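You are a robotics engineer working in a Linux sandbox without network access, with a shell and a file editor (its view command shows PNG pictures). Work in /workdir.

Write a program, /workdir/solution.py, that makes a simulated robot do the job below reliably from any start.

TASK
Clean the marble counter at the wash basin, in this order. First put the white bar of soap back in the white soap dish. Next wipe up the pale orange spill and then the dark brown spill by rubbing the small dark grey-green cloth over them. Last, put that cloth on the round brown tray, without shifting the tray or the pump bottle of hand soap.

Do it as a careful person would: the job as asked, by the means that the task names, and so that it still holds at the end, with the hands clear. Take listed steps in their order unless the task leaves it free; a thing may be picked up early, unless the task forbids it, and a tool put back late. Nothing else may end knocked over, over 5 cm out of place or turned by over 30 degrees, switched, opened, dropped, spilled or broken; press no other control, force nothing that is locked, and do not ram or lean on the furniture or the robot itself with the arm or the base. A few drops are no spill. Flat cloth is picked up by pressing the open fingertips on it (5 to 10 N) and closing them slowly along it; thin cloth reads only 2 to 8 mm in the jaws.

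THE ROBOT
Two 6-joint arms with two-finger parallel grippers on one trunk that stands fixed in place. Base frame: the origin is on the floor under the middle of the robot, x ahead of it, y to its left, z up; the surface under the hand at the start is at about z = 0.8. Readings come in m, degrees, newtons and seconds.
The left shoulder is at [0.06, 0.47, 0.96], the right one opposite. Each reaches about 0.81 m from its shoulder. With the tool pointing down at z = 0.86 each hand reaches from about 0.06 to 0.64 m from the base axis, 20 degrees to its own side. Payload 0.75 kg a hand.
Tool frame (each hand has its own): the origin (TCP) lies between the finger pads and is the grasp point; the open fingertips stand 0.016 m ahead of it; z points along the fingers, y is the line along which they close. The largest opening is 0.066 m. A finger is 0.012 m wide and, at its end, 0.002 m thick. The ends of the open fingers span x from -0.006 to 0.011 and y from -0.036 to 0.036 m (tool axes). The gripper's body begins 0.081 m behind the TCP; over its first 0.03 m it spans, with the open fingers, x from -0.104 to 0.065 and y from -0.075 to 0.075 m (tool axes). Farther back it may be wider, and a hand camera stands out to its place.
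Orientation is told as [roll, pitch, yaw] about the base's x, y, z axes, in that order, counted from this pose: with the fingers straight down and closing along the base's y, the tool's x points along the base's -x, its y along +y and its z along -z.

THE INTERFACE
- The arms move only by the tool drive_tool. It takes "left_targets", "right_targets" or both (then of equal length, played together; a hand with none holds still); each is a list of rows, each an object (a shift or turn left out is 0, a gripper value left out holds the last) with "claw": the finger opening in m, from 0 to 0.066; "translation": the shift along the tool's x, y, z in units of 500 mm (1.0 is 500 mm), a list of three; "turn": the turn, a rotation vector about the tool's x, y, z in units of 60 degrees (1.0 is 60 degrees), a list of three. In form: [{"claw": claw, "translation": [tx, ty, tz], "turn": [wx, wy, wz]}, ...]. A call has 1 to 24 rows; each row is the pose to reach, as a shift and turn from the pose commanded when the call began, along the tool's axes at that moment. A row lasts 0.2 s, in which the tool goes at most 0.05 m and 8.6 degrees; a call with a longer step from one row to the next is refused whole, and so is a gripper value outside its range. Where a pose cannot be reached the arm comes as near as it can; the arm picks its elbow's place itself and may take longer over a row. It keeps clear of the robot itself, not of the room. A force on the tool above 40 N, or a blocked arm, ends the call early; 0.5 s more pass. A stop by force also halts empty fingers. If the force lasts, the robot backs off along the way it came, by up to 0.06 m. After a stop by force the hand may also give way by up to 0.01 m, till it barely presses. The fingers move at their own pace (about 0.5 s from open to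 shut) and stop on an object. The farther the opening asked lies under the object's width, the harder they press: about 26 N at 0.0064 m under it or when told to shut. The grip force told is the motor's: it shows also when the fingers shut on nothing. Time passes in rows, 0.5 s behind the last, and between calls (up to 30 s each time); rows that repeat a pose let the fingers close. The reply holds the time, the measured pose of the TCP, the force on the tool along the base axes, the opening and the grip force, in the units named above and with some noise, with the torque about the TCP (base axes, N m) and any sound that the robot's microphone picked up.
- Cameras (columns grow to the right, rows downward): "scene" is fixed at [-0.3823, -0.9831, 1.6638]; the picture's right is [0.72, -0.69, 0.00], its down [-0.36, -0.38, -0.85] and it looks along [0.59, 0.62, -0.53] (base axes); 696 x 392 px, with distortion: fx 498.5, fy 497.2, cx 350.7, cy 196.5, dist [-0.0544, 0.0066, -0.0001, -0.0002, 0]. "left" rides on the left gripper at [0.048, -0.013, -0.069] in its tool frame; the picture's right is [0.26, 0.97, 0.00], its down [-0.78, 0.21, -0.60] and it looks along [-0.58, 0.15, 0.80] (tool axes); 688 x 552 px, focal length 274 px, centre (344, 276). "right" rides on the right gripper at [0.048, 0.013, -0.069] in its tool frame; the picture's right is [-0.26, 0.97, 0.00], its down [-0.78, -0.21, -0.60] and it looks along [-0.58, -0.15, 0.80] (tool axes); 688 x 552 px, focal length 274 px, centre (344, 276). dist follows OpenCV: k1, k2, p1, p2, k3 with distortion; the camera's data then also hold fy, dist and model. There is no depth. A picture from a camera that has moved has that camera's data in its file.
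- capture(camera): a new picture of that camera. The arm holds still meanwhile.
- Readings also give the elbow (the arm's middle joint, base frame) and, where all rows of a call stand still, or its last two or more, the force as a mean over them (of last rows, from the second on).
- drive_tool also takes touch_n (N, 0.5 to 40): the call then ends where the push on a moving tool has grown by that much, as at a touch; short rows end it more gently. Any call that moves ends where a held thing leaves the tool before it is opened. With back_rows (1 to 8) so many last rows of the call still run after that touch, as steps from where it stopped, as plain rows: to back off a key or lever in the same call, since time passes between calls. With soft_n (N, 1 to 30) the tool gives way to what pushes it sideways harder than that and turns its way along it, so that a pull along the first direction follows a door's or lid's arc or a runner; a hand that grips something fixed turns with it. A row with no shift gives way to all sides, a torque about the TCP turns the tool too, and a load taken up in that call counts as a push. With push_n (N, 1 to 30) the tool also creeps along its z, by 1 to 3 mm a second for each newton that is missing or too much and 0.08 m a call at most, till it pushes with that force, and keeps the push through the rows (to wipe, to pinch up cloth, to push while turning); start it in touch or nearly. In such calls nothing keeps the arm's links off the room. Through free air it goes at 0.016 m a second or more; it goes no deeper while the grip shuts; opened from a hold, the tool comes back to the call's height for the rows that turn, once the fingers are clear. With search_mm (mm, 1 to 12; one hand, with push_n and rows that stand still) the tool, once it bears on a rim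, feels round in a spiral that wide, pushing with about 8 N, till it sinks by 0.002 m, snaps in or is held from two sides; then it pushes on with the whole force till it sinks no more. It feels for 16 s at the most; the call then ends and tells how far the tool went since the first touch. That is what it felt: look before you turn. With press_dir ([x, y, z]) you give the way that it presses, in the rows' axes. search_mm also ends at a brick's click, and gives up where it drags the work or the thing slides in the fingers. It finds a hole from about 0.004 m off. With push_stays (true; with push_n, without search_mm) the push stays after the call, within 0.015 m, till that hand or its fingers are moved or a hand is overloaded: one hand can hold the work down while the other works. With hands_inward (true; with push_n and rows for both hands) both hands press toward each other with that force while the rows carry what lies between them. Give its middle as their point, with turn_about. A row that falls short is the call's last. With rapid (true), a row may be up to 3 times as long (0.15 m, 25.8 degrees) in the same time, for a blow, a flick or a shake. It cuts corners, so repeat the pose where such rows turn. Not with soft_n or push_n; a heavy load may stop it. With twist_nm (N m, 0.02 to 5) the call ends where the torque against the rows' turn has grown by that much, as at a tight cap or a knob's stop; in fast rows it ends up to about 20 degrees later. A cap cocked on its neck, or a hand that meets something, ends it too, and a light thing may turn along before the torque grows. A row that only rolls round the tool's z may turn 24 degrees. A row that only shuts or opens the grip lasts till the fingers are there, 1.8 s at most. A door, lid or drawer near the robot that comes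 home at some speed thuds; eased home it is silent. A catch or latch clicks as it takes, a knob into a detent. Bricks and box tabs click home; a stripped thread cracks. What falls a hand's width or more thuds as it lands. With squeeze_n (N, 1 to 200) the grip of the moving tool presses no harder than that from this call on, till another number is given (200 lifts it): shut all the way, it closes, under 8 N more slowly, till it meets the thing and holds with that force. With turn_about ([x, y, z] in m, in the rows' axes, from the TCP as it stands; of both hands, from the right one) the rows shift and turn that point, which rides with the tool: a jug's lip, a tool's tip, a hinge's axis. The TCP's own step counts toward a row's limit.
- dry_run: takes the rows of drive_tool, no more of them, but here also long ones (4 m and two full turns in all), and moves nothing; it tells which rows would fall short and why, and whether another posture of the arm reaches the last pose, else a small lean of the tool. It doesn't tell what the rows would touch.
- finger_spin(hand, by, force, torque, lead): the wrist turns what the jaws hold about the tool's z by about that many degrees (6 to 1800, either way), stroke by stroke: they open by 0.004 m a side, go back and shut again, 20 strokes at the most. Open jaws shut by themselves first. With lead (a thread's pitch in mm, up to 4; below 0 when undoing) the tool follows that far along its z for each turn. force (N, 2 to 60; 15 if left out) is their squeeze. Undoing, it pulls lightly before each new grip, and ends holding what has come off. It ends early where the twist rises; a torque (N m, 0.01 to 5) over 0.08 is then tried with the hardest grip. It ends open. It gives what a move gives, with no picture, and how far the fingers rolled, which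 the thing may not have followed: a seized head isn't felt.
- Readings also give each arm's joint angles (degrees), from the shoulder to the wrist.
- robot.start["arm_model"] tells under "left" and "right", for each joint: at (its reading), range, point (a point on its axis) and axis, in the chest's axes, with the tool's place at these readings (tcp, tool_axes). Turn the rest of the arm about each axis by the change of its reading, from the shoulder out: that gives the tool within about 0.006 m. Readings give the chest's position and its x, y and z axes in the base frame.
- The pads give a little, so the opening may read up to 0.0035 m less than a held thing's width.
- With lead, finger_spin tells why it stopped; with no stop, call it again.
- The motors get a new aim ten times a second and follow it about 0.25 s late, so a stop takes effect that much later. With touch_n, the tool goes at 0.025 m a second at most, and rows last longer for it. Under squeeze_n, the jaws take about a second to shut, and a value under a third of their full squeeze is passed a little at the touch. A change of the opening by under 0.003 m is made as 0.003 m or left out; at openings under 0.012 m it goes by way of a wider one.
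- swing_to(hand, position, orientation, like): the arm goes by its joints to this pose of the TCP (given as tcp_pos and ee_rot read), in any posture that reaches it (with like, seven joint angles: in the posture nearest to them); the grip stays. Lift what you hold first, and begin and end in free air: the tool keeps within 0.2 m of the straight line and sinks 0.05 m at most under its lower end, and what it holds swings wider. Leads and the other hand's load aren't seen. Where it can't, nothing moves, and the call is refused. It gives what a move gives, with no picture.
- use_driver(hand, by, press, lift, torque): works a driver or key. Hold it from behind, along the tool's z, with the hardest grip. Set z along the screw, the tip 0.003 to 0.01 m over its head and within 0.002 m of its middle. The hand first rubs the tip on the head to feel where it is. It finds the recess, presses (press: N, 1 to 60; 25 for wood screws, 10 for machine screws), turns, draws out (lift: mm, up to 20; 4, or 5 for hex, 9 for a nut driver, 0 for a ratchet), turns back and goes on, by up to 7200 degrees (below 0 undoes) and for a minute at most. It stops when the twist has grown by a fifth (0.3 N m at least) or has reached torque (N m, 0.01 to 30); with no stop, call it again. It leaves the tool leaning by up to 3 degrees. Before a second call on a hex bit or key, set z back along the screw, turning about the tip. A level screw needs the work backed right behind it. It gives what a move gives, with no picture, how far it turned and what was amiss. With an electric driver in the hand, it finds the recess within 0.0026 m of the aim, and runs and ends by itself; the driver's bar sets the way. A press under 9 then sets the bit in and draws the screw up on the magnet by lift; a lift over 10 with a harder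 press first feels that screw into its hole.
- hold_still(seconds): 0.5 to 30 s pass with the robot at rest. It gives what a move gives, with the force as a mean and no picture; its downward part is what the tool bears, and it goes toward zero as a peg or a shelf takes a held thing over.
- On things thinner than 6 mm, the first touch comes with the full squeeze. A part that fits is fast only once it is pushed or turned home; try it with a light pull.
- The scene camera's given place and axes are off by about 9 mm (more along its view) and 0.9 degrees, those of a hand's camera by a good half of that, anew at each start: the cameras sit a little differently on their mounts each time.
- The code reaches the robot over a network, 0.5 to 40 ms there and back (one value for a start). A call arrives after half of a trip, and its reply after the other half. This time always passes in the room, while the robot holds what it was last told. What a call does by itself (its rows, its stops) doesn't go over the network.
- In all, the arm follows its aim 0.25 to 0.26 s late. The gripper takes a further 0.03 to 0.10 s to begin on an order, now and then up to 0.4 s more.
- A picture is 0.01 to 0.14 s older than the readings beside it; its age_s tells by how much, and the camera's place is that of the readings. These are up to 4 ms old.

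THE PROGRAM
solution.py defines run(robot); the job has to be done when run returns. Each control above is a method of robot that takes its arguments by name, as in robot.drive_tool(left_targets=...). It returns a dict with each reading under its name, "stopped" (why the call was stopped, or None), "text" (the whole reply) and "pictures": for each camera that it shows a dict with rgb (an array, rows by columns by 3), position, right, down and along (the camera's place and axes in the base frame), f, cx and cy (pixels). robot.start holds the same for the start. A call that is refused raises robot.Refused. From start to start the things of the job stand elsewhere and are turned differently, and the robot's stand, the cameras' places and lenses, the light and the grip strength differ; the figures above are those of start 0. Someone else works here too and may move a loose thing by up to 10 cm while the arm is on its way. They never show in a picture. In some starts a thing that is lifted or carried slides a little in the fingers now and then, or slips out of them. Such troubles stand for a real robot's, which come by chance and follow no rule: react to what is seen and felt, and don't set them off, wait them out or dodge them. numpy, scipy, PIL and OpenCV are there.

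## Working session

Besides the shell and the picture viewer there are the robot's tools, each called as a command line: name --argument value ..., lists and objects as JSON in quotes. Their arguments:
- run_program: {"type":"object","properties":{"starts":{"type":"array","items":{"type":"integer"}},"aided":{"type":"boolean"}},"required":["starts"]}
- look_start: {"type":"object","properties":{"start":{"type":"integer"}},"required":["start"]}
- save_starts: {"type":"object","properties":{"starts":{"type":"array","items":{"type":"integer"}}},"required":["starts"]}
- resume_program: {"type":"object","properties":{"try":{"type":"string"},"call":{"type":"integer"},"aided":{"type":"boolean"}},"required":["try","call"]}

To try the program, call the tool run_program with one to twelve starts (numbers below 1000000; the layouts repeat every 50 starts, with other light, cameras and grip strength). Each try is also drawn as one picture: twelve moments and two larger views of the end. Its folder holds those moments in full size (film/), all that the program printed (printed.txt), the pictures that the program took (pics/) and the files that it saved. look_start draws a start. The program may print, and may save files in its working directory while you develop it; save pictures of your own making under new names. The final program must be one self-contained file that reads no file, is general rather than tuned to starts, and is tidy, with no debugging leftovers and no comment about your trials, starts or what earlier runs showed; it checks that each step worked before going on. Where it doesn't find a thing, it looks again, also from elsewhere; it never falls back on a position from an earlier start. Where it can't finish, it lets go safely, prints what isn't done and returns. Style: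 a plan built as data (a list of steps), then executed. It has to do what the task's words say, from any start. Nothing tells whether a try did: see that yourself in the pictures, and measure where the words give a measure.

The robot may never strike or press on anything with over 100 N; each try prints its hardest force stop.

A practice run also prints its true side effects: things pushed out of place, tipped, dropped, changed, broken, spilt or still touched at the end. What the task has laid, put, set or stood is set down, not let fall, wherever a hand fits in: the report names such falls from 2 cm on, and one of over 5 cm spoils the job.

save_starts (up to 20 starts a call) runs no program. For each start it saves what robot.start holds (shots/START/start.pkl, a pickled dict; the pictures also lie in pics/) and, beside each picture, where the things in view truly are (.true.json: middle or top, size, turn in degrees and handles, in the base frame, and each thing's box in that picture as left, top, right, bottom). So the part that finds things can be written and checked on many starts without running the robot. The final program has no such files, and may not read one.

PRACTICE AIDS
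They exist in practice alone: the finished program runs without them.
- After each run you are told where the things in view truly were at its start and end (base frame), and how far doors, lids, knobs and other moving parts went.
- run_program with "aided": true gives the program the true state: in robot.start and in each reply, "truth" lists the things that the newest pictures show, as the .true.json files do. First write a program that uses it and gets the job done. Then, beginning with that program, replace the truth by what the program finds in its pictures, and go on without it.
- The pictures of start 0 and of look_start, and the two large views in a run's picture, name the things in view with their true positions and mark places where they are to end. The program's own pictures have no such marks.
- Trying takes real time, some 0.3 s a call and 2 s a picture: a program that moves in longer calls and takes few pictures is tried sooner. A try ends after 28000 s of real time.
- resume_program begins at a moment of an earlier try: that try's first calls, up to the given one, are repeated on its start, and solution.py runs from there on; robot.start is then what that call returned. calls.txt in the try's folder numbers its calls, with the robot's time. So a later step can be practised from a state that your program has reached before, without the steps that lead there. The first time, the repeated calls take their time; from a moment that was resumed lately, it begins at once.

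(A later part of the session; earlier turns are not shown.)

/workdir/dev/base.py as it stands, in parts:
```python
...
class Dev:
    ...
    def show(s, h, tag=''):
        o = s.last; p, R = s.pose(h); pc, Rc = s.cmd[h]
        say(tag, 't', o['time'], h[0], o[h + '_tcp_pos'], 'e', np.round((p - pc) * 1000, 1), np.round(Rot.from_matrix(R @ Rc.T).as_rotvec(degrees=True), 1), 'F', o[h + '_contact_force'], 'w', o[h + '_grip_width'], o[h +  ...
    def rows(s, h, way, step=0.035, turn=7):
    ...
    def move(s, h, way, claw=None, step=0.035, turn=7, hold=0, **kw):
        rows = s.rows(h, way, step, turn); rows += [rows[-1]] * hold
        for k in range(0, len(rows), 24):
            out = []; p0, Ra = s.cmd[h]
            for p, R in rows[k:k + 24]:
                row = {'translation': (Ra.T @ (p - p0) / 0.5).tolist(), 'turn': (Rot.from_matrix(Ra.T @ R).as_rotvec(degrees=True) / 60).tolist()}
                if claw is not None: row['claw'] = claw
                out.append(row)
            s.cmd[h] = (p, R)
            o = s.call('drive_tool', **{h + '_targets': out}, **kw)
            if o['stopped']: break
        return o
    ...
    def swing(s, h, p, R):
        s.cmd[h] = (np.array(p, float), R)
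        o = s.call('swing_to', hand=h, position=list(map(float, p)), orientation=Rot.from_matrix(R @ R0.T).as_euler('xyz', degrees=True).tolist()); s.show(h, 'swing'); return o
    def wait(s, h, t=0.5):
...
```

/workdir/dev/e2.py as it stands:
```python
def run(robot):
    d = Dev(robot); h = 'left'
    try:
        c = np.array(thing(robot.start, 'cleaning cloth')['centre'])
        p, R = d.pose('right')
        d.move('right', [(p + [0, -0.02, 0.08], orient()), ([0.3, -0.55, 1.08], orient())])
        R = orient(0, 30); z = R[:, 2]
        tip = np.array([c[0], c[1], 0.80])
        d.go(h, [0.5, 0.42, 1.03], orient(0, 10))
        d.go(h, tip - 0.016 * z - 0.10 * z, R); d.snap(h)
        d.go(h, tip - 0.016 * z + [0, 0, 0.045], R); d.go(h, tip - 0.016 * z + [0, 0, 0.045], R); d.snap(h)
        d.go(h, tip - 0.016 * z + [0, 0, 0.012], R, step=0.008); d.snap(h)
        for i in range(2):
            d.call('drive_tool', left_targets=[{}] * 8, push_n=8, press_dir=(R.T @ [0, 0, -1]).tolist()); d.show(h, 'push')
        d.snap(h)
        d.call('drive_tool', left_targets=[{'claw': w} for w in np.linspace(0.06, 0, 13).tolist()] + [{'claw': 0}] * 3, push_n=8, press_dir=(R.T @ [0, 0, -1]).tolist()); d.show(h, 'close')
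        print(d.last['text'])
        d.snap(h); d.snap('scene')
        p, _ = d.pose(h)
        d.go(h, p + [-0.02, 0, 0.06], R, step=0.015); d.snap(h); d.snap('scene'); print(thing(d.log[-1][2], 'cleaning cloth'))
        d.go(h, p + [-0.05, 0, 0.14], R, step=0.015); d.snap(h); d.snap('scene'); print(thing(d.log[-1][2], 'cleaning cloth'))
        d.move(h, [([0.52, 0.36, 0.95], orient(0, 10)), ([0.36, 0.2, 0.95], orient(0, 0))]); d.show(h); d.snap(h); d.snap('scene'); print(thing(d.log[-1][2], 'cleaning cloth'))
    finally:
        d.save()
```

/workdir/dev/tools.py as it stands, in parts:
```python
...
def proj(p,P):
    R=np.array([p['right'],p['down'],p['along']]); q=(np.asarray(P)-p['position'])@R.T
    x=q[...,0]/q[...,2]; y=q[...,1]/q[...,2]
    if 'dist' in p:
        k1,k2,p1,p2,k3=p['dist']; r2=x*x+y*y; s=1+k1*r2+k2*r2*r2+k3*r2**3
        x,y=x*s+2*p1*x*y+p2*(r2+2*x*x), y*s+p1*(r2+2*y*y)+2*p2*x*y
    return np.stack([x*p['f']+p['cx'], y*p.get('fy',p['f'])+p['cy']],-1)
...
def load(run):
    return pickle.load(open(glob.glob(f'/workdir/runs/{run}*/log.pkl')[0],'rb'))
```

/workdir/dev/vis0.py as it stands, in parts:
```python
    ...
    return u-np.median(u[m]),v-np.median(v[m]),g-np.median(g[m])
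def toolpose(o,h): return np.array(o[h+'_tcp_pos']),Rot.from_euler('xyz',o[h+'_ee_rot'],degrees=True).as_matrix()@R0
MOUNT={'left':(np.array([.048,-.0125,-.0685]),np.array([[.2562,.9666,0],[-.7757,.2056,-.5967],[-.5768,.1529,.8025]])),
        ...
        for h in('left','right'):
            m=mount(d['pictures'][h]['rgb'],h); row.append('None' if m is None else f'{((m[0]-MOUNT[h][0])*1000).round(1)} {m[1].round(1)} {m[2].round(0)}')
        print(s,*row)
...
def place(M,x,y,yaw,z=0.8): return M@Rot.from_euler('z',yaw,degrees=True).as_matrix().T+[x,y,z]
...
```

View /workdir/viz/a.png

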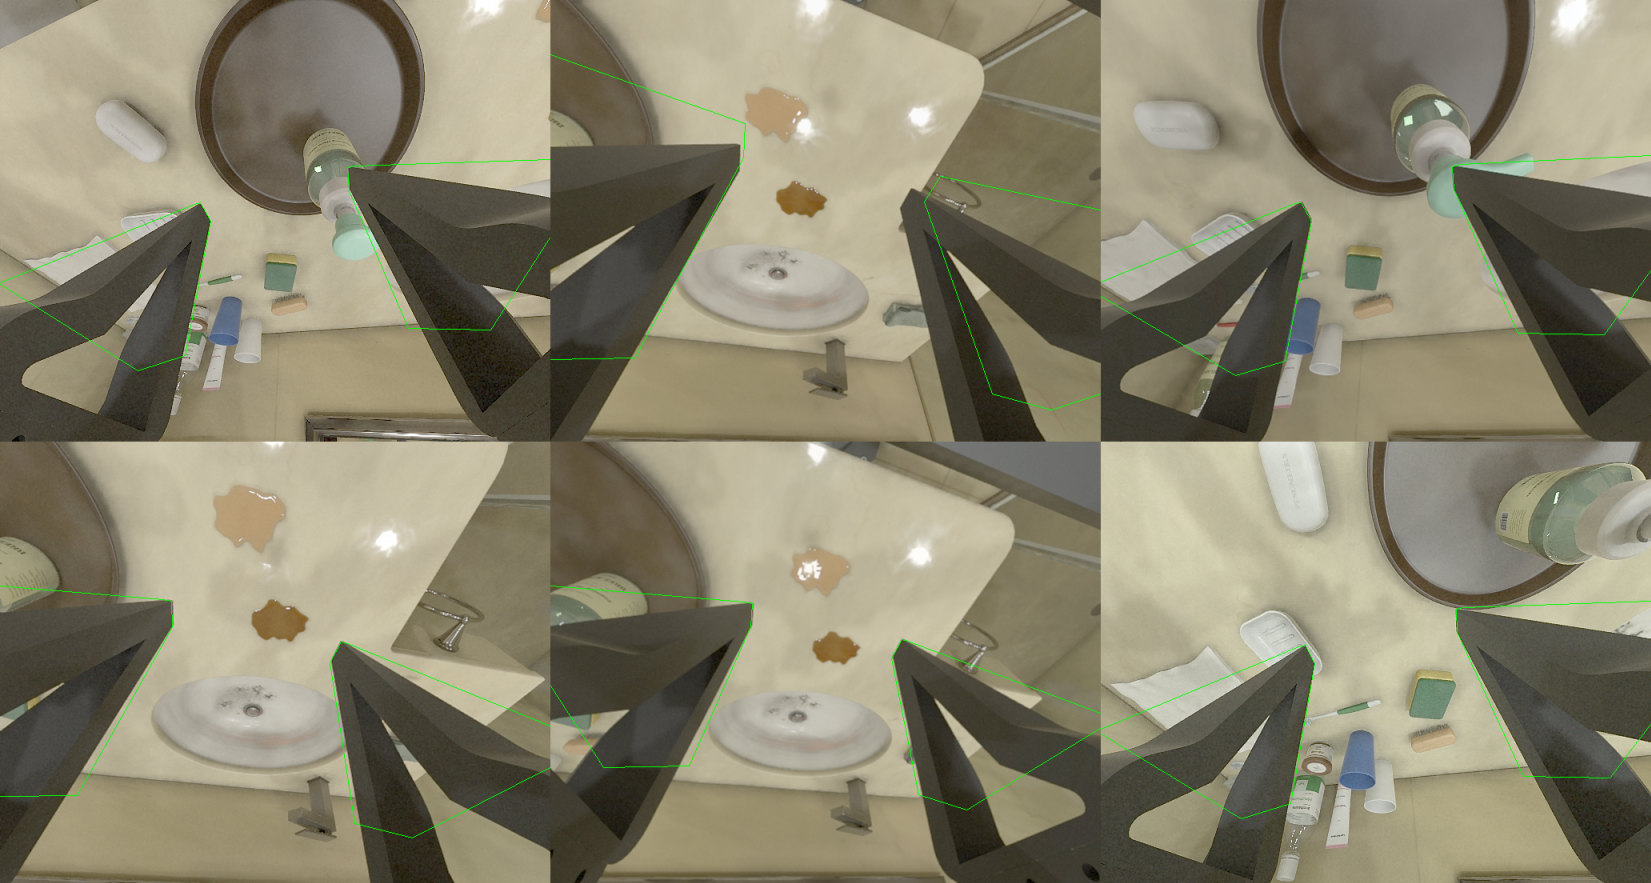

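```bash
cd /workdir; cat > dev/main.py <<'E'
"""Clean the counter at the wash basin.

The right hand puts the soap in its dish. The left hand pinches up the cloth, rubs out the orange
and then the brown spill, and lays the cloth on the tray, while the right hand's camera checks
the work. Everything is found in the hand cameras' pictures, by its colour against the marble and
by its size. Lengths are in metres, angles in degrees, places in the base frame.

A pose is [x, y, z, lean about x, lean about y, yaw]; all angles zero is straight down.
"""
from collections import namedtuple
from itertools import combinations

import cv2
import numpy as np
from numpy.linalg import norm
from scipy import ndimage, sparse
from scipy.optimize import least_squares
from scipy.spatial.transform import Rotation

UP = np.array([0.0, 0.0, 1.0])
DOWN = np.diag([-1.0, 1.0, -1.0])   # the tool's axes when it points straight down
OPEN = 0.066                        # widest opening
TIP = 0.016                         # from the TCP to the fingertips
TIP_CORNERS = np.array([[0.0095, -0.0335, TIP], [0.0095, 0.0335, TIP]])

COUNTER = 0.80
HIGH = 1.09                         # a TCP at this height clears all that stands on the counter
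CARRY = 0.90                        # height of the TCP with something in the hand
DISH_FLOOR = 0.010
BOTTLE_RADIUS, BOTTLE_HEIGHT = 0.033, 0.19
TRAY_FLOOR_RADIUS = 0.12
CLOTH_MIDDLE = 0.012                # height of the lying cloth's middle
CLOTH_RADIUS = 0.06

# Where a hand looks from when it searches: distance from its shoulder, bearing toward the
# robot's middle, lean.
LOOKOUTS = [(0.32, 0, -15), (0.44, 0, -5), (0.35, 35, 0), (0.47, 25, 5), (0.47, 52, 5),
            (0.38, -25, -10), (0.50, 0, 20), (0.30, 55, -5), (0.50, -20, 15)]


class Setback(Exception):
    """An attempt at a step has failed; the step may be tried again."""


# ---------------------------------------------------------------------------------- geometry

def heading(angle):
    return np.array([np.cos(np.radians(angle)), np.sin(np.radians(angle))])


def angle_of(vector):
    return np.degrees(np.arctan2(vector[1], vector[0]))


def nearest_turn(angle, wish, period=180):
    """The angle, give or take whole periods, that is nearest to the wish."""
    return wish + (angle - wish + period / 2) % period - period / 2


def turn(vector):
    return Rotation.from_rotvec(vector, degrees=True).as_matrix()


def axes_of(pose):
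    return turn([pose[3], pose[4], 0]) @ turn([0, 0, pose[5]]) @ DOWN


def pose_of(position, axes):
    hinge = np.cross(-UP, axes[:, 2])
    lean = hinge / max(norm(hinge), 1e-9) * np.degrees(np.arctan2(norm(hinge), -axes[2, 2]))
    return np.r_[position, lean[:2], angle_of((turn(-lean) @ axes @ DOWN)[:, 0])]


def shifted(pose, shift):
    return pose + np.r_[shift, 0, 0, 0]


def rounded_ring(half_length, half_width, radius, z, inset=0.0):
    """Points round a level rectangle with rounded corners."""
    angles = np.concatenate([np.linspace(a, a + 90, 10) for a in (0, 90, 180, 270)])
    corners = np.repeat([[1, 1], [-1, 1], [-1, -1], [1, -1]], 10, axis=0)
    ring = corners * [half_length - radius, half_width - radius] + (radius - inset) * heading(angles).T
    return np.c_[ring, np.full(len(ring), z)]


def outside_hull(hull_points, points):
    """How far each point lies outside the convex hull; negative inside."""
    hull = hull_points[cv2.convexHull(hull_points.astype(np.float32), returnPoints=False)[:, 0]]
    edges = np.roll(hull, -1, axis=0) - hull
    normals = edges[:, ::-1] * [1, -1] / np.maximum(norm(edges, axis=1), 1e-9)[:, None]
    return (points @ normals.T - (normals * hull).sum(1)).max(1)


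def disc(radius):
    return cv2.getStructuringElement(cv2.MORPH_ELLIPSE, (2 * radius + 1,) * 2)


def grown(mask, radius):
    return cv2.dilate(mask.astype(np.uint8), disc(radius)) > 0


def without_specks(mask, radius):
    return cv2.morphologyEx(mask.astype(np.uint8), cv2.MORPH_OPEN, disc(radius)) > 0


def blobs(mask, least):
    """The connected parts of a mask with at least so many cells, largest first."""
    count, labels, stats, _ = cv2.connectedComponentsWithStats(mask.astype(np.uint8))
    areas = stats[:, cv2.CC_STAT_AREA]
    return [labels == i for i in sorted(range(1, count), key=lambda i: -areas[i]) if areas[i] >= least]


def grid(middle, half, cell):
    """Places (x, y) on a square grid."""
    steps = np.arange(-half, half + cell / 2, cell)
    return np.stack(np.meshgrid(middle[0] + steps, middle[1] + steps, indexing="ij"), axis=-1)


def at_height(places, z):
    places = np.asarray(places)[..., :2]
    return np.concatenate([places, np.full(places.shape[:-1] + (1,), z)], axis=-1)


# A rigid thing: points of its hull round its origin, and that origin's height over the counter.
Solid = namedtuple("Solid", "name hull height colour")
# What a picture showed of a thing; `cells` are the places that a flat thing covers.
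Seen = namedtuple("Seen", "at yaw cells", defaults=(0.0, None))

SOAP = Solid("soap", np.vstack([rounded_ring(0.0439, 0.0277, 0.0225, side * z, inset)
                                for z, inset in ((0.002, 0), (0.007, 0.0006), (0.011, 0.0024),
                                                 (0.014, 0.005), (0.015, 0.008))
                                for side in (-1, 1)]), 0.015, "white")
DISH = Solid("dish", np.vstack([rounded_ring(0.0625, 0.045, 0.026, 0),
                                rounded_ring(0.0625, 0.045, 0.026, -0.023, 0.014)]), 0.024, "white")
TRAY = Solid("tray", np.vstack([rounded_ring(0.139, 0.139, 0.139, 0),
                                rounded_ring(0.139, 0.139, 0.139, -0.023, 0.012)]), 0.024, "dark")
ORANGE, BROWN = "pale orange spill", "dark brown spill"


# ------------------------------------------------------------------------------------ cameras

class Camera:
    """A hand's camera. It learns its place on the hand from the fingertips in its pictures, and
    the hand's true turn and height from things that it has seen from several poses."""

    def __init__(self, data, pose):
        tool = axes_of(pose)
        self.given_place = tool.T @ (data["position"] - pose[:3])
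        self.place = self.given_place
        self.axes = Rotation.from_matrix(
            tool.T @ np.column_stack([data["right"], data["down"], data["along"]])).as_matrix()
        self.focal = np.array([data["f"], data.get("fy", data["f"])])
        self.centre = np.array([data["cx"], data["cy"]]) - 0.5
        self.marble = None
        self.brightest = -np.inf
        self.fingers = np.zeros(data["rgb"].shape[:2], bool)
        self.sightings = []
        self.error = np.zeros(6)

    def tones(self, data):
        """Redness, blueness and lightness of each pixel, as logarithms, relative to the marble."""
        rgb = data["rgb"]
        if "dist" in data:
            lens = np.vstack([np.c_[np.diag(self.focal), self.centre], UP])
            rgb = cv2.undistort(rgb, lens, np.asarray(data["dist"], float))
        red, green, blue = cv2.split(np.log(cv2.GaussianBlur(rgb.astype(np.float32), (0, 0), 0.9) + 4))
        tones = np.dstack([red - green, blue - green, green])
        sample = tones[::4, ::4].reshape(-1, 3)
        sample = sample[sample[:, 2] > np.percentile(sample[:, 2], 55)]
        if self.marble is None:
            upper = tones[:len(tones) // 2:4, ::4].reshape(-1, 3)
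            self.marble = np.median(upper[upper[:, 2] > np.percentile(upper[:, 2], 55)], axis=0)
        alike = sample[norm(sample[:, :2] - self.marble[:2], axis=1) < 0.07]
        return tones - (np.median(alike, axis=0) if len(alike) > 200 else self.marble), rgb

    def pixels(self, local):
        return local[..., :2] / np.maximum(local[..., 2:], 1e-3) * self.focal + self.centre

    def learn_fingers(self, light):
        """What stays dark in all pictures of the open hand is finger; its corners fix the camera."""
        self.brightest = np.maximum(self.brightest, light)
        dark = self.brightest < -0.6
        self.fingers = grown(without_specks(dark, 2), 3)
        corners = []
        for corner in TIP_CORNERS:
            column, row = self.pixels((corner - self.given_place) @ self.axes).astype(int)
            window = np.zeros_like(dark)
            window[max(row - 55, 0):row + 55, max(column - 55, 0):column + 55] = True
            parts = blobs(dark & window, 100)
            if not parts:
                return
            points = np.argwhere(parts[0])[:, ::-1]
            inward = 0.8 if corner[1] * self.given_place[1] > 0 else 0.3
            ahead = points @ [-np.sign(corner[1]) * inward, -np.sqrt(1 - inward ** 2)]
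            corners.append(points[ahead > ahead.max() - 0.8].mean(0))
        fit = least_squares(lambda place: (self.pixels((TIP_CORNERS - place) @ self.axes) - corners).ravel(),
                            self.given_place, x_scale=1e-3)
        if np.abs(fit.fun).max() < 2 and norm(fit.x - self.given_place) < 0.025:
            self.place = fit.x

    def tool(self, pose, error=None):
        """The true place and axes of the tool that reads this pose."""
        error = self.error if error is None else error
        return pose[:3] + error[5] * UP, turn([*error[3:5], 0]) @ axes_of(pose) @ turn(error[:3])

    def frame(self, pose, error=None):
        position, axes = self.tool(pose, error)
        return position + axes @ self.place, axes @ self.axes

    def landing(self, pose, rays, z, error=None):
        """Where rays, given in the camera's axes, meet the level z."""
        origin, axes = self.frame(pose, error)
        rays = rays @ axes.T
        return origin + rays * (z - origin[2]) / np.minimum(rays[..., 2:], -1e-3)

    def learn_error(self):
        """Choose the hand's error so that sightings of one thing agree. Pairs that disagree
        widely count little, as the thing may have been moved in between."""
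        sightings = self.sightings[-24:]
        pairs = np.array([(i, j) for i, j in combinations(range(len(sightings)), 2)
                          if sightings[i].name == sightings[j].name])
        if not len(pairs):
            return
        spread = np.array([3, 3, 3, 1, 1, 0.004])
        blur = np.array([s.blur for s in sightings])
        allowed = np.hypot(*blur[pairs.T])[:, None]

        def misfit(scaled, tolerance):
            places = np.array([self.landing(s.pose, s.ray, s.z, scaled * spread)[:2] for s in sightings])
            gaps = (places[pairs[:, 0]] - places[pairs[:, 1]]) / allowed
            return np.r_[(gaps / np.sqrt(1 + (gaps ** 2).sum(1, keepdims=True) / tolerance ** 2)).ravel(), scaled]

        scaled = self.error / spread
        for tolerance in (6, 3):
            scaled = least_squares(misfit, scaled, args=(tolerance,), max_nfev=8).x
        self.error = scaled * spread


Sighting = namedtuple("Sighting", "name pose ray z blur")


class Picture:
    """One picture of a hand's camera, sorted into colours."""

    def __init__(self, camera, data, pose, hand_open):
        self.camera, self.pose = camera, pose
        tones, rgb = camera.tones(data)
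        red, blue, light = self.red, self.blue, self.light = np.moveaxis(tones, 2, 0)
        if hand_open:
            camera.learn_fingers(light)
        self.hidden = camera.fingers.copy() if hand_open else grown(light < -1.0, 3)
        self.hidden[[0, 1, -2, -1]] = self.hidden[:, [0, 1, -2, -1]] = True
        self.glare = grown((rgb.min(2) > 235) & (light > 0.2), 6)
        self.marble = (np.abs(red) < 0.07) & (np.abs(blue) < 0.08) & (light > -0.42)
        self.white = without_specks((blue > 0.125) & (np.abs(red) < 0.2) & (light > -0.9), 2)
        self.dark = (light < -0.8) | ((light < -0.2) & (np.hypot(red, blue) > 0.12))

    def project(self, points):
        origin, axes = self.camera.frame(self.pose)
        return self.camera.pixels((points - origin) @ axes)

    def landing(self, pixels, z):
        rays = at_height((pixels - self.camera.centre) / self.camera.focal, 1.0)
        return self.camera.landing(self.pose, rays, z)

    def from_above(self, image, places, z):
        """The image's values at places on the level z; 0 where they are out of view."""
        pixels = np.clip(self.project(at_height(places, z)), -10, 5000).astype(np.float32)
        return cv2.remap(image.astype(np.float32), pixels[..., 0], pixels[..., 1], cv2.INTER_LINEAR)

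    def covers(self, mask, places, z):
        return self.from_above(mask, places, z) > 0.5

    def silhouette(self, points):
        mask = np.zeros(self.hidden.shape, np.uint8)
        cv2.fillConvexPoly(mask, cv2.convexHull(np.clip(self.project(points), -3000, 3000).astype(np.int32)), 1)
        return mask > 0

    def surroundings(self, cell):
        """The places that the camera looks down on steeply enough."""
        origin, axes = self.camera.frame(self.pose)
        height = origin[2] - COUNTER
        return grid(origin[:2] + 0.4 * height * axes[:2, 2], 0.12 + 1.1 * height, cell)

    def landmark(self, name, point, blur):
        """Learn from a sighting, and return the point as it lies by what was learnt."""
        origin, axes = self.camera.frame(self.pose)
        ray = (point - origin) @ axes
        blur += 0.006 * norm(ray) ** 2 / (origin[2] - point[2])
        self.camera.sightings.append(Sighting(name, self.pose, ray, point[2], blur))
        self.camera.learn_error()
        return self.camera.landing(self.pose, ray, point[2])


# ------------------------------------------------------------------------------ finding things

def fit_outline(picture, solid, at, axes, spread):
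    """Shift and turn a solid, by about `spread` along and round its axes, till its silhouette
    lies on the edges of its colour. Returns its place, its axes and the share of the
    silhouette's length that is matched."""
    contours, _ = cv2.findContours((getattr(picture, solid.colour) & ~picture.hidden).astype(np.uint8),
                                   cv2.RETR_EXTERNAL, cv2.CHAIN_APPROX_NONE)
    edges = np.vstack([c[:, 0] for c in contours] + [np.zeros((0, 2), int)])
    edges = edges[~grown(picture.hidden, 2)[edges[:, 1], edges[:, 0]]]
    pixel = norm(at - picture.camera.frame(picture.pose)[0]) / picture.camera.focal[0]

    def placed(scaled):
        change = scaled * spread
        return at + axes @ change[:3], axes @ turn(change[3:])

    def outline(scaled):
        origin, turned = placed(scaled)
        return picture.project(origin + solid.hull @ turned.T)

    scaled = np.zeros(6)
    for gate in (0.010, 0.004):
        near = edges[np.abs(outside_hull(outline(scaled), edges)) < gate / pixel + 2]
        if len(near) < 30:
            return at, axes, 0.0
        near = near[::1 + len(near) // 120]
        scaled = least_squares(lambda s: np.r_[outside_hull(outline(s), near) + 0.5, s], scaled,
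                               loss="cauchy", f_scale=1 + 0.2 * gate / pixel, max_nfev=15).x
    matched = np.abs(outside_hull(outline(scaled), edges) + 0.5) < 1.2 + 0.0007 / pixel
    length = cv2.arcLength(cv2.convexHull(outline(scaled).astype(np.float32)), True)
    return *placed(scaled), matched.sum() / (0.9 * length)


def find_solid(picture, solid):
    """Match the solid's ground plan in the view from above, then fit its silhouette."""
    z = COUNTER + solid.height
    half_length, half_width = solid.hull[:, :2].max(0)
    cell = max(0.003, half_length / 25)
    places = picture.surroundings(cell)
    evidence = picture.from_above((2.0 * getattr(picture, solid.colour) - 1) * ~picture.hidden, places, z)
    patch = grid((0, 0), cell * round((half_length + 0.035) / cell), cell)
    score, yaws = np.full(evidence.shape, -2.0), np.zeros(evidence.shape)
    for yaw in range(0, 180, 10) if half_length > half_width else [0]:
        gap = outside_hull((solid.hull @ turn([0, 0, yaw]).T)[:, :2], patch.reshape(-1, 2)).reshape(patch.shape[:2])
        inside, ring = gap < -0.003, (gap > 0.007) & (gap < 0.018)
        match = cv2.filter2D(evidence, -1, inside / inside.sum() - ring / ring.sum(), borderType=cv2.BORDER_CONSTANT)
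        yaws[match > score] = yaw
        score = np.maximum(score, match)
    for _ in range(3):
        best = np.unravel_index(score.argmax(), score.shape)
        if score[best] < 1.0:
            break
        at, axes, matched = fit_outline(picture, solid, at_height(places[best], z), turn([0, 0, yaws[best]]),
                                        np.array([0.03, 0.03, 0.008, 1, 1, 15]))
        origin = picture.camera.frame(picture.pose)[0]
        if matched > 0.45 and abs(at[2] - z) < 0.005 + 0.1 * (origin[2] - z):
            at = picture.landing(picture.project(at), z)
            return Seen(picture.landmark(solid.name, at, 0.001 / min(matched, 1) ** 2), angle_of(axes[:, 0]))
        score[norm(places - places[best], axis=-1) < half_length] = -2
    return None


def find_bottle(picture):
    """The pump bottle, by the round part of its mint green head."""
    mint = without_specks((picture.red < -0.25) & (picture.blue > -0.02) & (picture.blue < 0.3)
                          & (picture.light > -0.25) & ~picture.hidden, 2)
    for head in blobs(mint, 100):
        depth = ndimage.distance_transform_edt(head)
        at = picture.landing(np.argwhere(depth > 0.8 * depth.max()).mean(0)[::-1], COUNTER + BOTTLE_HEIGHT)
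        origin, axes = picture.camera.frame(picture.pose)
        if 0.008 < depth.max() * ((at - origin) @ axes[:, 2]) / picture.camera.focal[0] < 0.035:
            return Seen(at)
    return None


def bottle_hull(bottle, margin):
    radius = BOTTLE_RADIUS + margin
    return np.vstack([rounded_ring(radius, radius, radius, z) + at_height(bottle.at, COUNTER)
                      for z in (0, BOTTLE_HEIGHT)])


def flat_things(picture, mask, ground, z, least, most):
    """The parts of a mask that lie on the given ground and cover a fitting area, largest first:
    for each its places, the share of its rim that is in view, and its lightness."""
    cell = 0.002
    places = picture.surroundings(cell)
    visible = picture.covers(~picture.hidden, places, z)
    ground = picture.covers(ground, places, z)
    light = picture.from_above(picture.light, places, z)
    for blob in blobs(picture.covers(mask & ~picture.hidden, places, z), least / cell ** 2):
        blob = ndimage.binary_fill_holes(blob)
        rim, ring = grown(blob, 2) & ~blob, grown(blob, 8) & ~grown(blob, 4) & visible
        if blob.sum() * cell ** 2 < most and ring.any() and ground[ring].mean() > 0.55:
            cut = blob[[0, -1]].any() or blob[:, [0, -1]].any()
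            yield places[blob], 0.0 if cut else visible[rim].mean(), np.median(light[blob])


def find_spill(picture, name):
    stained = without_specks((picture.red > 0.11) & (picture.blue < -0.1), 1)
    for cells, in_view, light in flat_things(picture, stained, picture.marble | picture.glare, COUNTER, 8e-4, 0.012):
        _, sides, _ = cv2.minAreaRect(cells.astype(np.float32))
        if in_view > 0.97 and max(sides) < 2 * min(sides) and (light > -0.6) == (name == ORANGE):
            middle = cells.mean(0)
            at = picture.landmark(name, at_height(middle, COUNTER), 0.002)
            return Seen(at, cells=cells - middle + at[:2])
    return None


def find_cloth(picture, bottle):
    red, blue = (cv2.GaussianBlur(tone, (0, 0), 1.5) for tone in (picture.red, picture.blue))
    green = (red < -0.075) & (red > -0.27) & (blue > -0.04) & (blue < 0.17) & (picture.light < -0.1)
    green = without_specks(~without_specks(~without_specks(green, 1), 3), 3)
    green &= ~picture.silhouette(bottle_hull(bottle, 0.008))
    z = COUNTER + CLOTH_MIDDLE
    ground = picture.marble | picture.glare | (np.hypot(red, blue) < 0.06)
    ground |= picture.dark & (norm(picture.landing(np.indices(red.shape)[::-1].transpose(1, 2, 0), z)[..., :2]
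                                   - bottle.at[:2], axis=-1) < 0.2)
    for cells, in_view, _ in flat_things(picture, green, ground, z, 0.003, 0.06):
        if in_view > 0.7:
            _, sides, angle = cv2.minAreaRect(cells.astype(np.float32))
            at = at_height(cells.mean(0), z)
            if in_view > 0.97:
                at = picture.landmark("cloth", at, 0.005)
            return Seen(at, angle + 90 * (sides[0] < sides[1]), cells - cells.mean(0) + at[:2])
    return None


# --------------------------------------------------------------------------------------- arms

class Arm:
    """One arm with its hand and camera. `aim` is the pose last commanded."""

    def __init__(self, job, side):
        self.job, self.side = job, side
        start = job.robot.start
        model = start["arm_model"][side]
        shoulder, elbow, wrist = np.array(model["point"])[[1, 3, 5]]
        self.shoulder = shoulder + start["chest position"]
        self.span = 0.98 * (norm(elbow - shoulder) + norm(wrist - elbow))
        self.hand_length = norm(model["tcp"] - wrist)
        self.aim = self.pose
        self.holding = False
        self.camera = Camera(start["pictures"][side], self.pose)
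        self.pictures = []

    @property
    def pose(self):
        reading = self.job.reading
        axes = Rotation.from_euler("xyz", reading[self.side + "_ee_rot"], degrees=True).as_matrix() @ DOWN
        return pose_of(reading[self.side + "_tcp_pos"], axes)

    @property
    def width(self):
        return self.job.reading[self.side + "_grip_width"]

    def bearing(self, place):
        return angle_of(place[:2] - self.shoulder[:2])

    def lean_for(self, point, least=0, back=0.0):
        """The least lean away from the shoulder with which the hand reaches a point, or stands
        `back` from it along the fingers."""
        leans = np.arange(least, 90)
        out = norm(point[:2] - self.shoulder[:2]) - (self.hand_length + back) * np.sin(np.radians(leans))
        up = point[2] - self.shoulder[2] + (self.hand_length + back) * np.cos(np.radians(leans))
        fitting = leans[np.hypot(out, up) <= self.span]
        return fitting[0] if len(fitting) else 90

    def pose_at(self, point, yaw=None, lean=0, back=0.0):
        """A pose at a point, or `back` from it along the fingers, that leans at least as given."""
        bearing = self.bearing(point)
        lean = self.lean_for(point, lean, back)
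        if lean > 60:
            raise Setback(f"the {self.side} hand doesn't reach {np.round(point, 2)}")
        pose = np.r_[point, lean * heading(bearing - 90), bearing if yaw is None else yaw]
        return shifted(pose, -back * axes_of(pose)[:, 2])

    def call(self, tool, **arguments):
        """Call a tool that moves this arm. Returns whether it ended at a touch that was asked for."""
        reading = self.job.reading = getattr(self.job.robot, tool)(**arguments)
        if reading["stopped"]:
            self.aim = self.pose
        if self.holding and (self.width < 0.001 or "left the" in (reading["stopped"] or "").replace("left hand", "")):
            self.holding = False
            raise Setback(f"the {self.side} hand lost what it held")
        if reading["stopped"] and "touch_n" not in arguments:
            raise Setback(reading["stopped"])
        return bool(reading["stopped"])

    def play(self, poses, claws=None, **options):
        """Play poses as rows, in as many calls as they need."""
        for first in range(0, len(poses), 24):
            origin, axes = self.aim[:3], axes_of(self.aim)
            part = poses[first:first + 24]
            rows = [{"translation": ((pose[:3] - origin) @ axes / 0.5).tolist(),
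                     "turn": (Rotation.from_matrix(axes.T @ axes_of(pose)).as_rotvec(degrees=True) / 60).tolist()}
                    for pose in part]
            for row, claw in zip(rows, [] if claws is None else claws[first:]):
                row["claw"] = float(claw)
            if "push_n" in options:
                options["press_dir"] = (-UP @ axes).tolist()
            self.aim = part[-1]
            if self.call("drive_tool", **{self.side + "_targets": rows}, **options):
                return True
        return False

    def move(self, *waypoints, step=0.035, rest=1, **options):
        """Go straight from waypoint to waypoint, `step` a row at most, then rest for some rows."""
        poses = [self.aim]
        for waypoint in waypoints:
            change = waypoint - poses[-1]
            count = int(np.ceil(max(norm(change[:3]) / step, norm(change[3:]) / 7, 1)))
            poses += list(np.linspace(poses[-1], waypoint, count + 1)[1:])
        return self.play(poses[1:] + [poses[-1]] * rest, **options)

    def steer(self, *waypoints, **options):
        """Like move, but making up for how far the soft joints now hang off their aim."""
        lag = np.clip(self.aim[:3] - self.pose[:3], -0.012, 0.012)
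        return self.move(*[shifted(waypoint, lag) for waypoint in waypoints], **options)

    def travel(self, pose):
        """Take the empty hand to a pose, over the top of everything."""
        way = []
        if norm(pose[:2] - self.aim[:2]) > 0.12 or abs(pose[5] - self.aim[5]) > 40:
            way = [self.raised(end) for end in (self.aim, pose) if end[2] < HIGH - 0.03]
        self.move(*way, pose, step=0.045)

    def raised(self, pose):
        """The pose at the safe height, drawn back toward the shoulder if the arm is too short."""
        pose = np.r_[pose[:2], HIGH, pose[3:]]
        wrist = pose[:3] - self.hand_length * axes_of(pose)[:, 2] - self.shoulder
        excess = norm(wrist[:2]) - np.sqrt(self.span ** 2 - wrist[2] ** 2)
        return shifted(pose, np.r_[-max(excess, 0) * heading(angle_of(wrist)), 0])

    def grip(self, claw, **options):
        if claw >= self.width:
            self.holding = False
        self.play([self.aim] * 3, [claw] * 3, **options)

    def lower(self, pose, expected):
        """Go down toward a pose till something bears the hand. Joint friction can feign a touch,
        so one above the expected height counts only if the hand gets no further."""
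        for _ in range(4):
            before = self.pose[2]
            if not self.move(pose, step=0.005, rest=0, touch_n=6):
                return
            if self.pose[2] < expected + 0.003 or self.pose[2] > before - 0.001:
                return

    def rise(self, z):
        """Lift the hand after a push, which leaves the true aim lower than the one kept here,
        and set the aim anew."""
        goal = np.r_[self.aim[:2], z, self.aim[3:]]
        goal = self.pose_at(goal[:3], goal[5], norm(goal[3:5]))
        for _ in range(4):
            missing = z - self.pose[2]
            if missing < 0.025:
                break
            self.move(np.r_[goal[:2], self.aim[2] + missing, goal[3:]], step=0.02, rest=0)
        self.aim = goal
        self.call("swing_to", hand=self.side, position=goal[:3].tolist(),
                  orientation=Rotation.from_matrix(axes_of(goal) @ DOWN).as_euler("xyz", degrees=True).tolist(),
                  like=self.job.reading[self.side + "_joint angles"])

    def look(self):
        data = self.job.robot.capture(camera=self.side)["pictures"][self.side]
        picture = Picture(self.camera, data, self.pose, self.width > OPEN - 0.0015)
        self.pictures = self.pictures[-11:] + [picture]
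        return picture

    def lookouts(self):
        inward = -np.sign(self.shoulder[1])
        return [self.pose_at(at_height(self.shoulder[:2] + distance * heading(inward * bearing), HIGH), lean=lean)
                for distance, bearing, lean in LOOKOUTS]

    def search(self, name, finder, near=None):
        """Look for a thing from one lookout after another, first from those nearest to where it
        was last seen, or else to the hand."""
        near = self.pose if near is None else near
        for pose in sorted(self.lookouts(), key=lambda pose: norm(pose[:2] - near[:2])):
            self.travel(pose)
            seen = finder(self.look())
            if seen and self.lean_for(seen.at) <= 60:
                return seen
        raise Setback(f"the {name} wasn't found")
E
cat > dev/wrap.py <<'E'


import pickle as _pickle, time as _time, traceback as _tb
_OUT = open('out.txt', 'w')
def say(*a): print(*a, file=_OUT, flush=True)
np.set_printoptions(precision=4, suppress=True, linewidth=220)
class _Proxy:
    def __init__(s, r): s._r = r; s.start = r.start; s.Refused = r.Refused; s.log = [('start', {}, r.start)]
    def __getattr__(s, name):
        def f(**kw):
            o = getattr(s._r, name)(**kw); s.log.append((name, kw, o)); n = len(s.log) - 1
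            if name == 'capture': say(f'  #{n} capture', kw['camera'])
            elif 'left_tcp_pos' in o:
                h = kw.get('hand') or ('left' if 'left_targets' in kw else 'right')
                opt = {k: v for k, v in kw.items() if k.endswith('_n')}
                say(f'  #{n} t{o["time"]}', name[:5], h[0], len(kw.get(h + '_targets', [])), opt or '', o[h + '_tcp_pos'], o[h + '_ee_rot'], 'F', o[h + '_contact_force'], 'w', o[h + '_grip_width'], o['stopped'] or '', o.get('sound', '') or '')
            return o
        return f
def _trace(name):
    g = globals()[name]
    def f(picture, *a, **k):
        t = _time.process_time(); r = g(picture, *a, **k)
        tag = a[0].name if a and hasattr(a[0], 'name') else (a[0] if a and isinstance(a[0], str) else '')
        if isinstance(r, Seen): say('     ', name, tag, r.at, round(float(r.yaw), 1), '' if r.cells is None else len(r.cells), 'err', np.r_[picture.camera.error[:5], picture.camera.error[5] * 1e3].round(1), 'mount', ((picture.camera.place - picture.camera.given_place) * 1e3).round(1), 'cpu %.1f' % (_time.process_time() - t))
        else: say('     ', name, tag, r if r is None or np.size(r) < 8 else np.shape(r))
        return r
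    globals()[name] = f
for _n in ('find_solid', 'find_bottle', 'find_spill', 'find_cloth', 'held_soap', 'soap_in_dish', 'stains'):
    if _n in globals(): _trace(_n)
_print = print
def print(*a, **k):
    _print(*a, **k)
    if 'file' not in k: _print('>>>', *a, file=_OUT, flush=True)
_run = run
def run(robot):
    p = _Proxy(robot)
    try: _run(p)
    finally:
        for n, k, o in p.log:
            for c in o.get('pictures', {}).values(): c['rgb'] = cv2.imencode('.png', c['rgb'])[1]
        _pickle.dump(p.log, open('log.pkl', 'wb'))
E
cat > /tmp/off.py <<'E'
import sys,time; sys.path.insert(0,'dev')
from main import *
import pickle, json
np.set_printoptions(precision=4,suppress=True,linewidth=200)
from tools import load
def rp(o,h): return pose_of(o[h+'_tcp_pos'],Rotation.from_euler('xyz',o[h+'_ee_rot'],degrees=True).as_matrix()@DOWN)
def err(s,t):
    if s is None: return '-'
    return f"{((s.at[:2]-t['centre'][:2])*1e3).round(1)} {nearest_turn(s.yaw-t.get('yaw',0),0):.1f}"
for r in('005_start6','005_start8'):
    L=load(r); T=L[0][2]['truth']; g=lambda n:[t for t in T if t['name']==n and 'centre' in t][0]
    cam=Camera(L[0][2]['pictures']['right'],rp(L[0][2],'right'))
    for i,(n,k,o,_) in enumerate(L):
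        if 'left_tcp_pos' in o: last=o
        if 'right' in o.get('pictures',{}) and i<45:
            t=time.time(); P=Picture(cam,o['pictures']['right'],rp(last,'right'),last['right_grip_width']>.064)
            print(r,i,'soap',err(find_solid(P,SOAP),g('bar of soap')),'dish',err(find_solid(P,DISH),g('soap dish')),'tray',err(find_solid(P,TRAY),g('round tray')),'bottle',err(find_bottle(P),g('hand soap bottle')),np.r_[cam.error[:5],cam.error[5]*1e3].round(1),((cam.place-cam.given_place)*1e3).round(1),'%.1f'%(time.time()-t))
for s in range(20):
    d=pickle.load(open(f'shots/{s}/start.pkl','rb')); T=sum([json.load(open(f'shots/{s}/pics/000_{c}.true.json'))['things'] for c in('scene','left','right')],[]); g=lambda n:([t for t in T if t['name']==n and 'centre' in t]+[dict(centre=[0,0])])[0]
    cam=Camera(d['pictures']['right'],rp(d,'right')); P=Picture(cam,d['pictures']['right'],rp(d,'right'),True)
    row=['soap',err(find_solid(P,SOAP),g('bar of soap')),'dish',err(find_solid(P,DISH),g('soap dish')),'tray',err(find_solid(P,TRAY),g('round tray')),'bottle',err(find_bottle(P),g('hand soap bottle'))]
    cam=Camera(d['pictures']['left'],rp(d,'left')); P=Picture(cam,d['pictures']['left'],rp(d,'left'),True)
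    for n in(ORANGE,BROWN):
        x=find_spill(P,n); row+=[n[:6],'-' if x is None else f"{(x.at[:2]-g('round tray')['centre'][:2]+[.38,-.22]).round(3)} {len(x.cells)*.04:.0f}"]
    print(s,*row)
E
python3 /tmp/off.py
```

```text
005_start6 0 soap [ -0.4 -30.3] 2.3 dish - tray - bottle [-9.7  1.3] -90.0 [0. 0. 0. 0. 0. 0.] [0. 0. 0.] 0.4
005_start6 3 soap [-4.3 -9. ] -0.5 dish [ -6.7 -17.4] -1.5 tray - bottle - [-1.4 -1.1  2.6  0.2 -0.1 -1.1] [-0.9 -0.5  3.7] 0.4
005_start6 6 soap [-2.7 -4. ] -3.2 dish [ -4.8 -13.4] -1.6 tray - bottle - [-1.8 -1.4  2.8  0.2 -0.2 -1.5] [-0.9 -0.5  3.7] 0.5
005_start6 8 soap [-1.5 -1.2] -3.2 dish [-5.2 -8. ] -1.1 tray - bottle - [-2.9 -1.4  2.8  0.3 -0.2 -0.6] [-0.9 -0.5  3.7] 0.3
005_start6 10 soap [-1.3  0.5] -3.1 dish [ 81.7 137.5] -15.7 tray - bottle - [-2.9 -1.5  2.7  0.3 -0.2 -0.6] [-0.9 -0.5  3.7] 0.3
005_start6 13 soap [-1.1 -4.8] -1.9 dish - tray - bottle - [-1.3 -1.3  2.7  0.9 -0.4 -2.8] [-0.8 -0.4  3.8] 0.3
005_start6 15 soap [-0.2 -1.3] -1.2 dish - tray - bottle - [-1.3 -1.3  2.8  1.2 -0.7 -1.5] [-0.9 -0.4  4. ] 0.2
005_start6 17 soap [-1.  1.] -2.2 dish - tray - bottle - [-1.1 -1.   2.8  2.  -1.   0.2] [-0.9 -0.4  4. ] 0.2
005_start6 34 soap [-0.8  0.4] -2.5 dish - tray - bottle - [-1.  -0.9  2.9  2.2 -1.1  0.5] [-0.9 -0.4  4. ] 0.2
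005_start6 37 soap [243.7 -41. ] -76.6 dish [2.9 0.3] -1.0 tray - bottle - [-0.9 -1.1  2.5  2.3 -1.   1.1] [-0.9 -0.4  4. ] 0.4
005_start6 39 soap [203.1  13.6] -77.5 dish [-1.1  2. ] -0.6 tray - bottle - [-0.8 -1.1  2.   2.6 -0.8  1.2] [-0.9 -0.4  4. ] 0.3
005_start6 41 soap [235.8 -38.3] -60.5 dish [-1.6  2.6] 0.2 tray - bottle - [-0.5 -1.1  1.6  3.  -0.8  1.5] [-0.9 -0.4  4. ] 0.4
005_start6 44 soap [-5.1  7.5] -1.6 dish - tray - bottle - [-0.4 -1.1  1.8  3.2 -0.8 -0.5] [-0.9 -0.4  4. ] 0.2
005_start8 0 soap [-7.5 11.7] -1.3 dish - tray - bottle [1.2 6.2] -90.0 [0. 0. 0. 0. 0. 0.] [0. 0. 0.] 0.4
005_start8 3 soap [10.1 -5. ] 0.3 dish [15.2  2.8] 2.9 tray - bottle - [ 2.7  0.  -2.3 -0.3  0.   1. ] [-4.4  4.5  8.5] 0.4
005_start8 6 soap [10.4 -2.2] 3.2 dish [15.5  6.6] 2.9 tray - bottle - [ 2.7  0.1 -2.5 -0.3  0.   0.9] [-4.4  4.5  8.5] 0.4
005_start8 8 soap [-1.5  0.4] 2.6 dish [-3.7  8.6] 2.8 tray - bottle - [ 2.2  2.5 -2.4 -0.2  0.3  2.5] [-4.4  4.5  8.5] 0.3
005_start8 10 soap [-2.2  1.1] 2.3 dish - tray - bottle - [ 2.1  2.5 -2.5 -0.2  0.3  3. ] [-4.4  4.5  8.5] 0.3
005_start8 13 soap [ 2.9 -1.4] 2.0 dish [8.5 1.4] 3.0 tray - bottle - [ 1.6  1.3 -2.4 -1.1  0.7  0.5] [-4.4  4.5  8.5] 0.3
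005_start8 15 soap [ 0.1 -1.9] 1.5 dish [ 2.3 -1.7] 5.4 tray - bottle - [ 1.4  1.5 -2.5 -1.7  0.9 -2.2] [-4.4  4.5  8.5] 0.3
005_start8 17 soap [-2.  -1.8] 1.6 dish [-1.8  1.9] 0.3 tray - bottle - [ 1.   1.6 -2.5 -2.1  1.1 -2. ] [-4.4  4.5  8.5] 0.2
005_start8 34 soap [-2.  -1.6] 1.5 dish [-0.6  2.5] -0.5 tray - bottle - [ 0.8  1.5 -2.6 -2.3  1.2 -2.5] [-4.4  4.5  8.5] 0.2
005_start8 37 soap [206.7 -25.6] -50.0 dish [ 3.1 -4.3] 2.7 tray - bottle - [ 0.1 -0.  -1.9 -2.7  2.3 -0.2] [-4.4  4.5  8.5] 0.3
005_start8 39 soap [202.8 -23.8] -47.9 dish [-1.4 -3.7] 1.7 tray - bottle - [-0.3 -0.3 -1.5 -3.1  2.7 -0.2] [-4.4  4.5  8.5] 0.3
005_start8 41 soap [201.3 -25.9] -43.6 dish [-2.1 -3.5] 1.0 tray - bottle - [-0.8 -0.3 -1.2 -3.5  2.8  0.1] [-4.4  4.5  8.5] 0.3
005_start8 44 soap [-1.9 -5.1] -1.5 dish [-1.4 -7.2] -0.4 tray - bottle - [-1.6  0.1 -1.1 -4.1  2.5  1.7] [-4.4  4.5  8.5] 0.3
0 soap [10.3 13.3] -1.7 dish - tray - bottle - pale o [0.311 0.056] 23 dark b -
1 soap [-10.   -7.6] 0.8 dish [ 590.5 -474.9] 85.6 tray - bottle [ 1.  -3.5] -90.0 pale o [0.319 0.075] 32 dark b -
2 soap [-9.6 -2.6] 1.9 dish [-15.9  13.6] 2.1 tray - bottle [-10.7   0.5] -90.0 pale o [0.323 0.074] 27 dark b -
3 soap [-8.6 15.3] -3.8 dish - tray - bottle [-1.   3.1] -90.0 pale o [0.31  0.052] 30 dark b -
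4 soap [ 16.9 -26.8] -1.3 dish - tray - bottle [ 5.8 -4.9] -90.0 pale o [0.333 0.06 ] 30 dark b -
5 soap - dish [ 35.8 -31.6] 80.6 tray - bottle - pale o [0.328 0.058] 32 dark b -
6 soap [ -0.4 -30.3] 2.3 dish - tray - bottle [-9.7  1.3] -90.0 pale o [0.308 0.065] 31 dark b -
7 soap [-5.7 14. ] -1.9 dish [-16.4  14.2] -0.7 tray - bottle [3.3 3.4] -90.0 pale o [0.323 0.071] 31 dark b -
8 soap [-7.5 11.7] -1.3 dish - tray - bottle [1.2 6.2] -90.0 pale o [0.315 0.061] 28 dark b -
9 soap [11.9 -3.9] 4.2 dish - tray - bottle - pale o [0.315 0.062] 31 dark b -
10 soap [20.6  1.5] -2.3 dish - tray - bottle [29.9  2.9] -90.0 pale o [0.309 0.062] 31 dark b -
11 soap - dish [ 683.8 -452.9] 56.0 tray - bottle [14.9 17.4] -90.0 pale o [0.325 0.056] 32 dark b -
12 soap [4.1 9.7] -0.4 dish [ 2.4 12.8] 0.0 tray - bottle - pale o [0.31  0.053] 24 dark b -
13 soap [ 63.2 277. ] -68.0 dish - tray - bottle [1.2 0.6] -90.0 pale o [0.319 0.078] 25 dark b -
14 soap [-14.6 -11.8] -1.4 dish - tray - bottle - pale o [0.317 0.066] 30 dark b -
15 soap [202.4  21.9] 43.3 dish - tray - bottle [5.6 9.3] -90.0 pale o [0.341 0.054] 26 dark b -
16 soap [-27.8  38.3] -8.0 dish [-26.   12.9] -5.2 tray - bottle [ 2.5 12. ] -90.0 pale o [0.305 0.066] 33 dark b -
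17 soap [-14.3   4.2] -0.6 dish - tray - bottle - pale o [0.326 0.057] 31 dark b -
18 soap [ 3. -8.] -4.4 dish - tray - bottle - pale o [0.322 0.067] 30 dark b -
19 soap [-16.8 -25.9] -1.4 dish [-13.2 -14.6] -1.3 tray - bottle - pale o [0.306 0.049] 32 dark b -/workdir/dev/main.py:340: RuntimeWarning: invalid value encountered in divide
  match = cv2.filter2D(evidence, -1, inside / inside.sum() - ring / ring.sum(), borderType=cv2.BORDER_CONSTANT)
```

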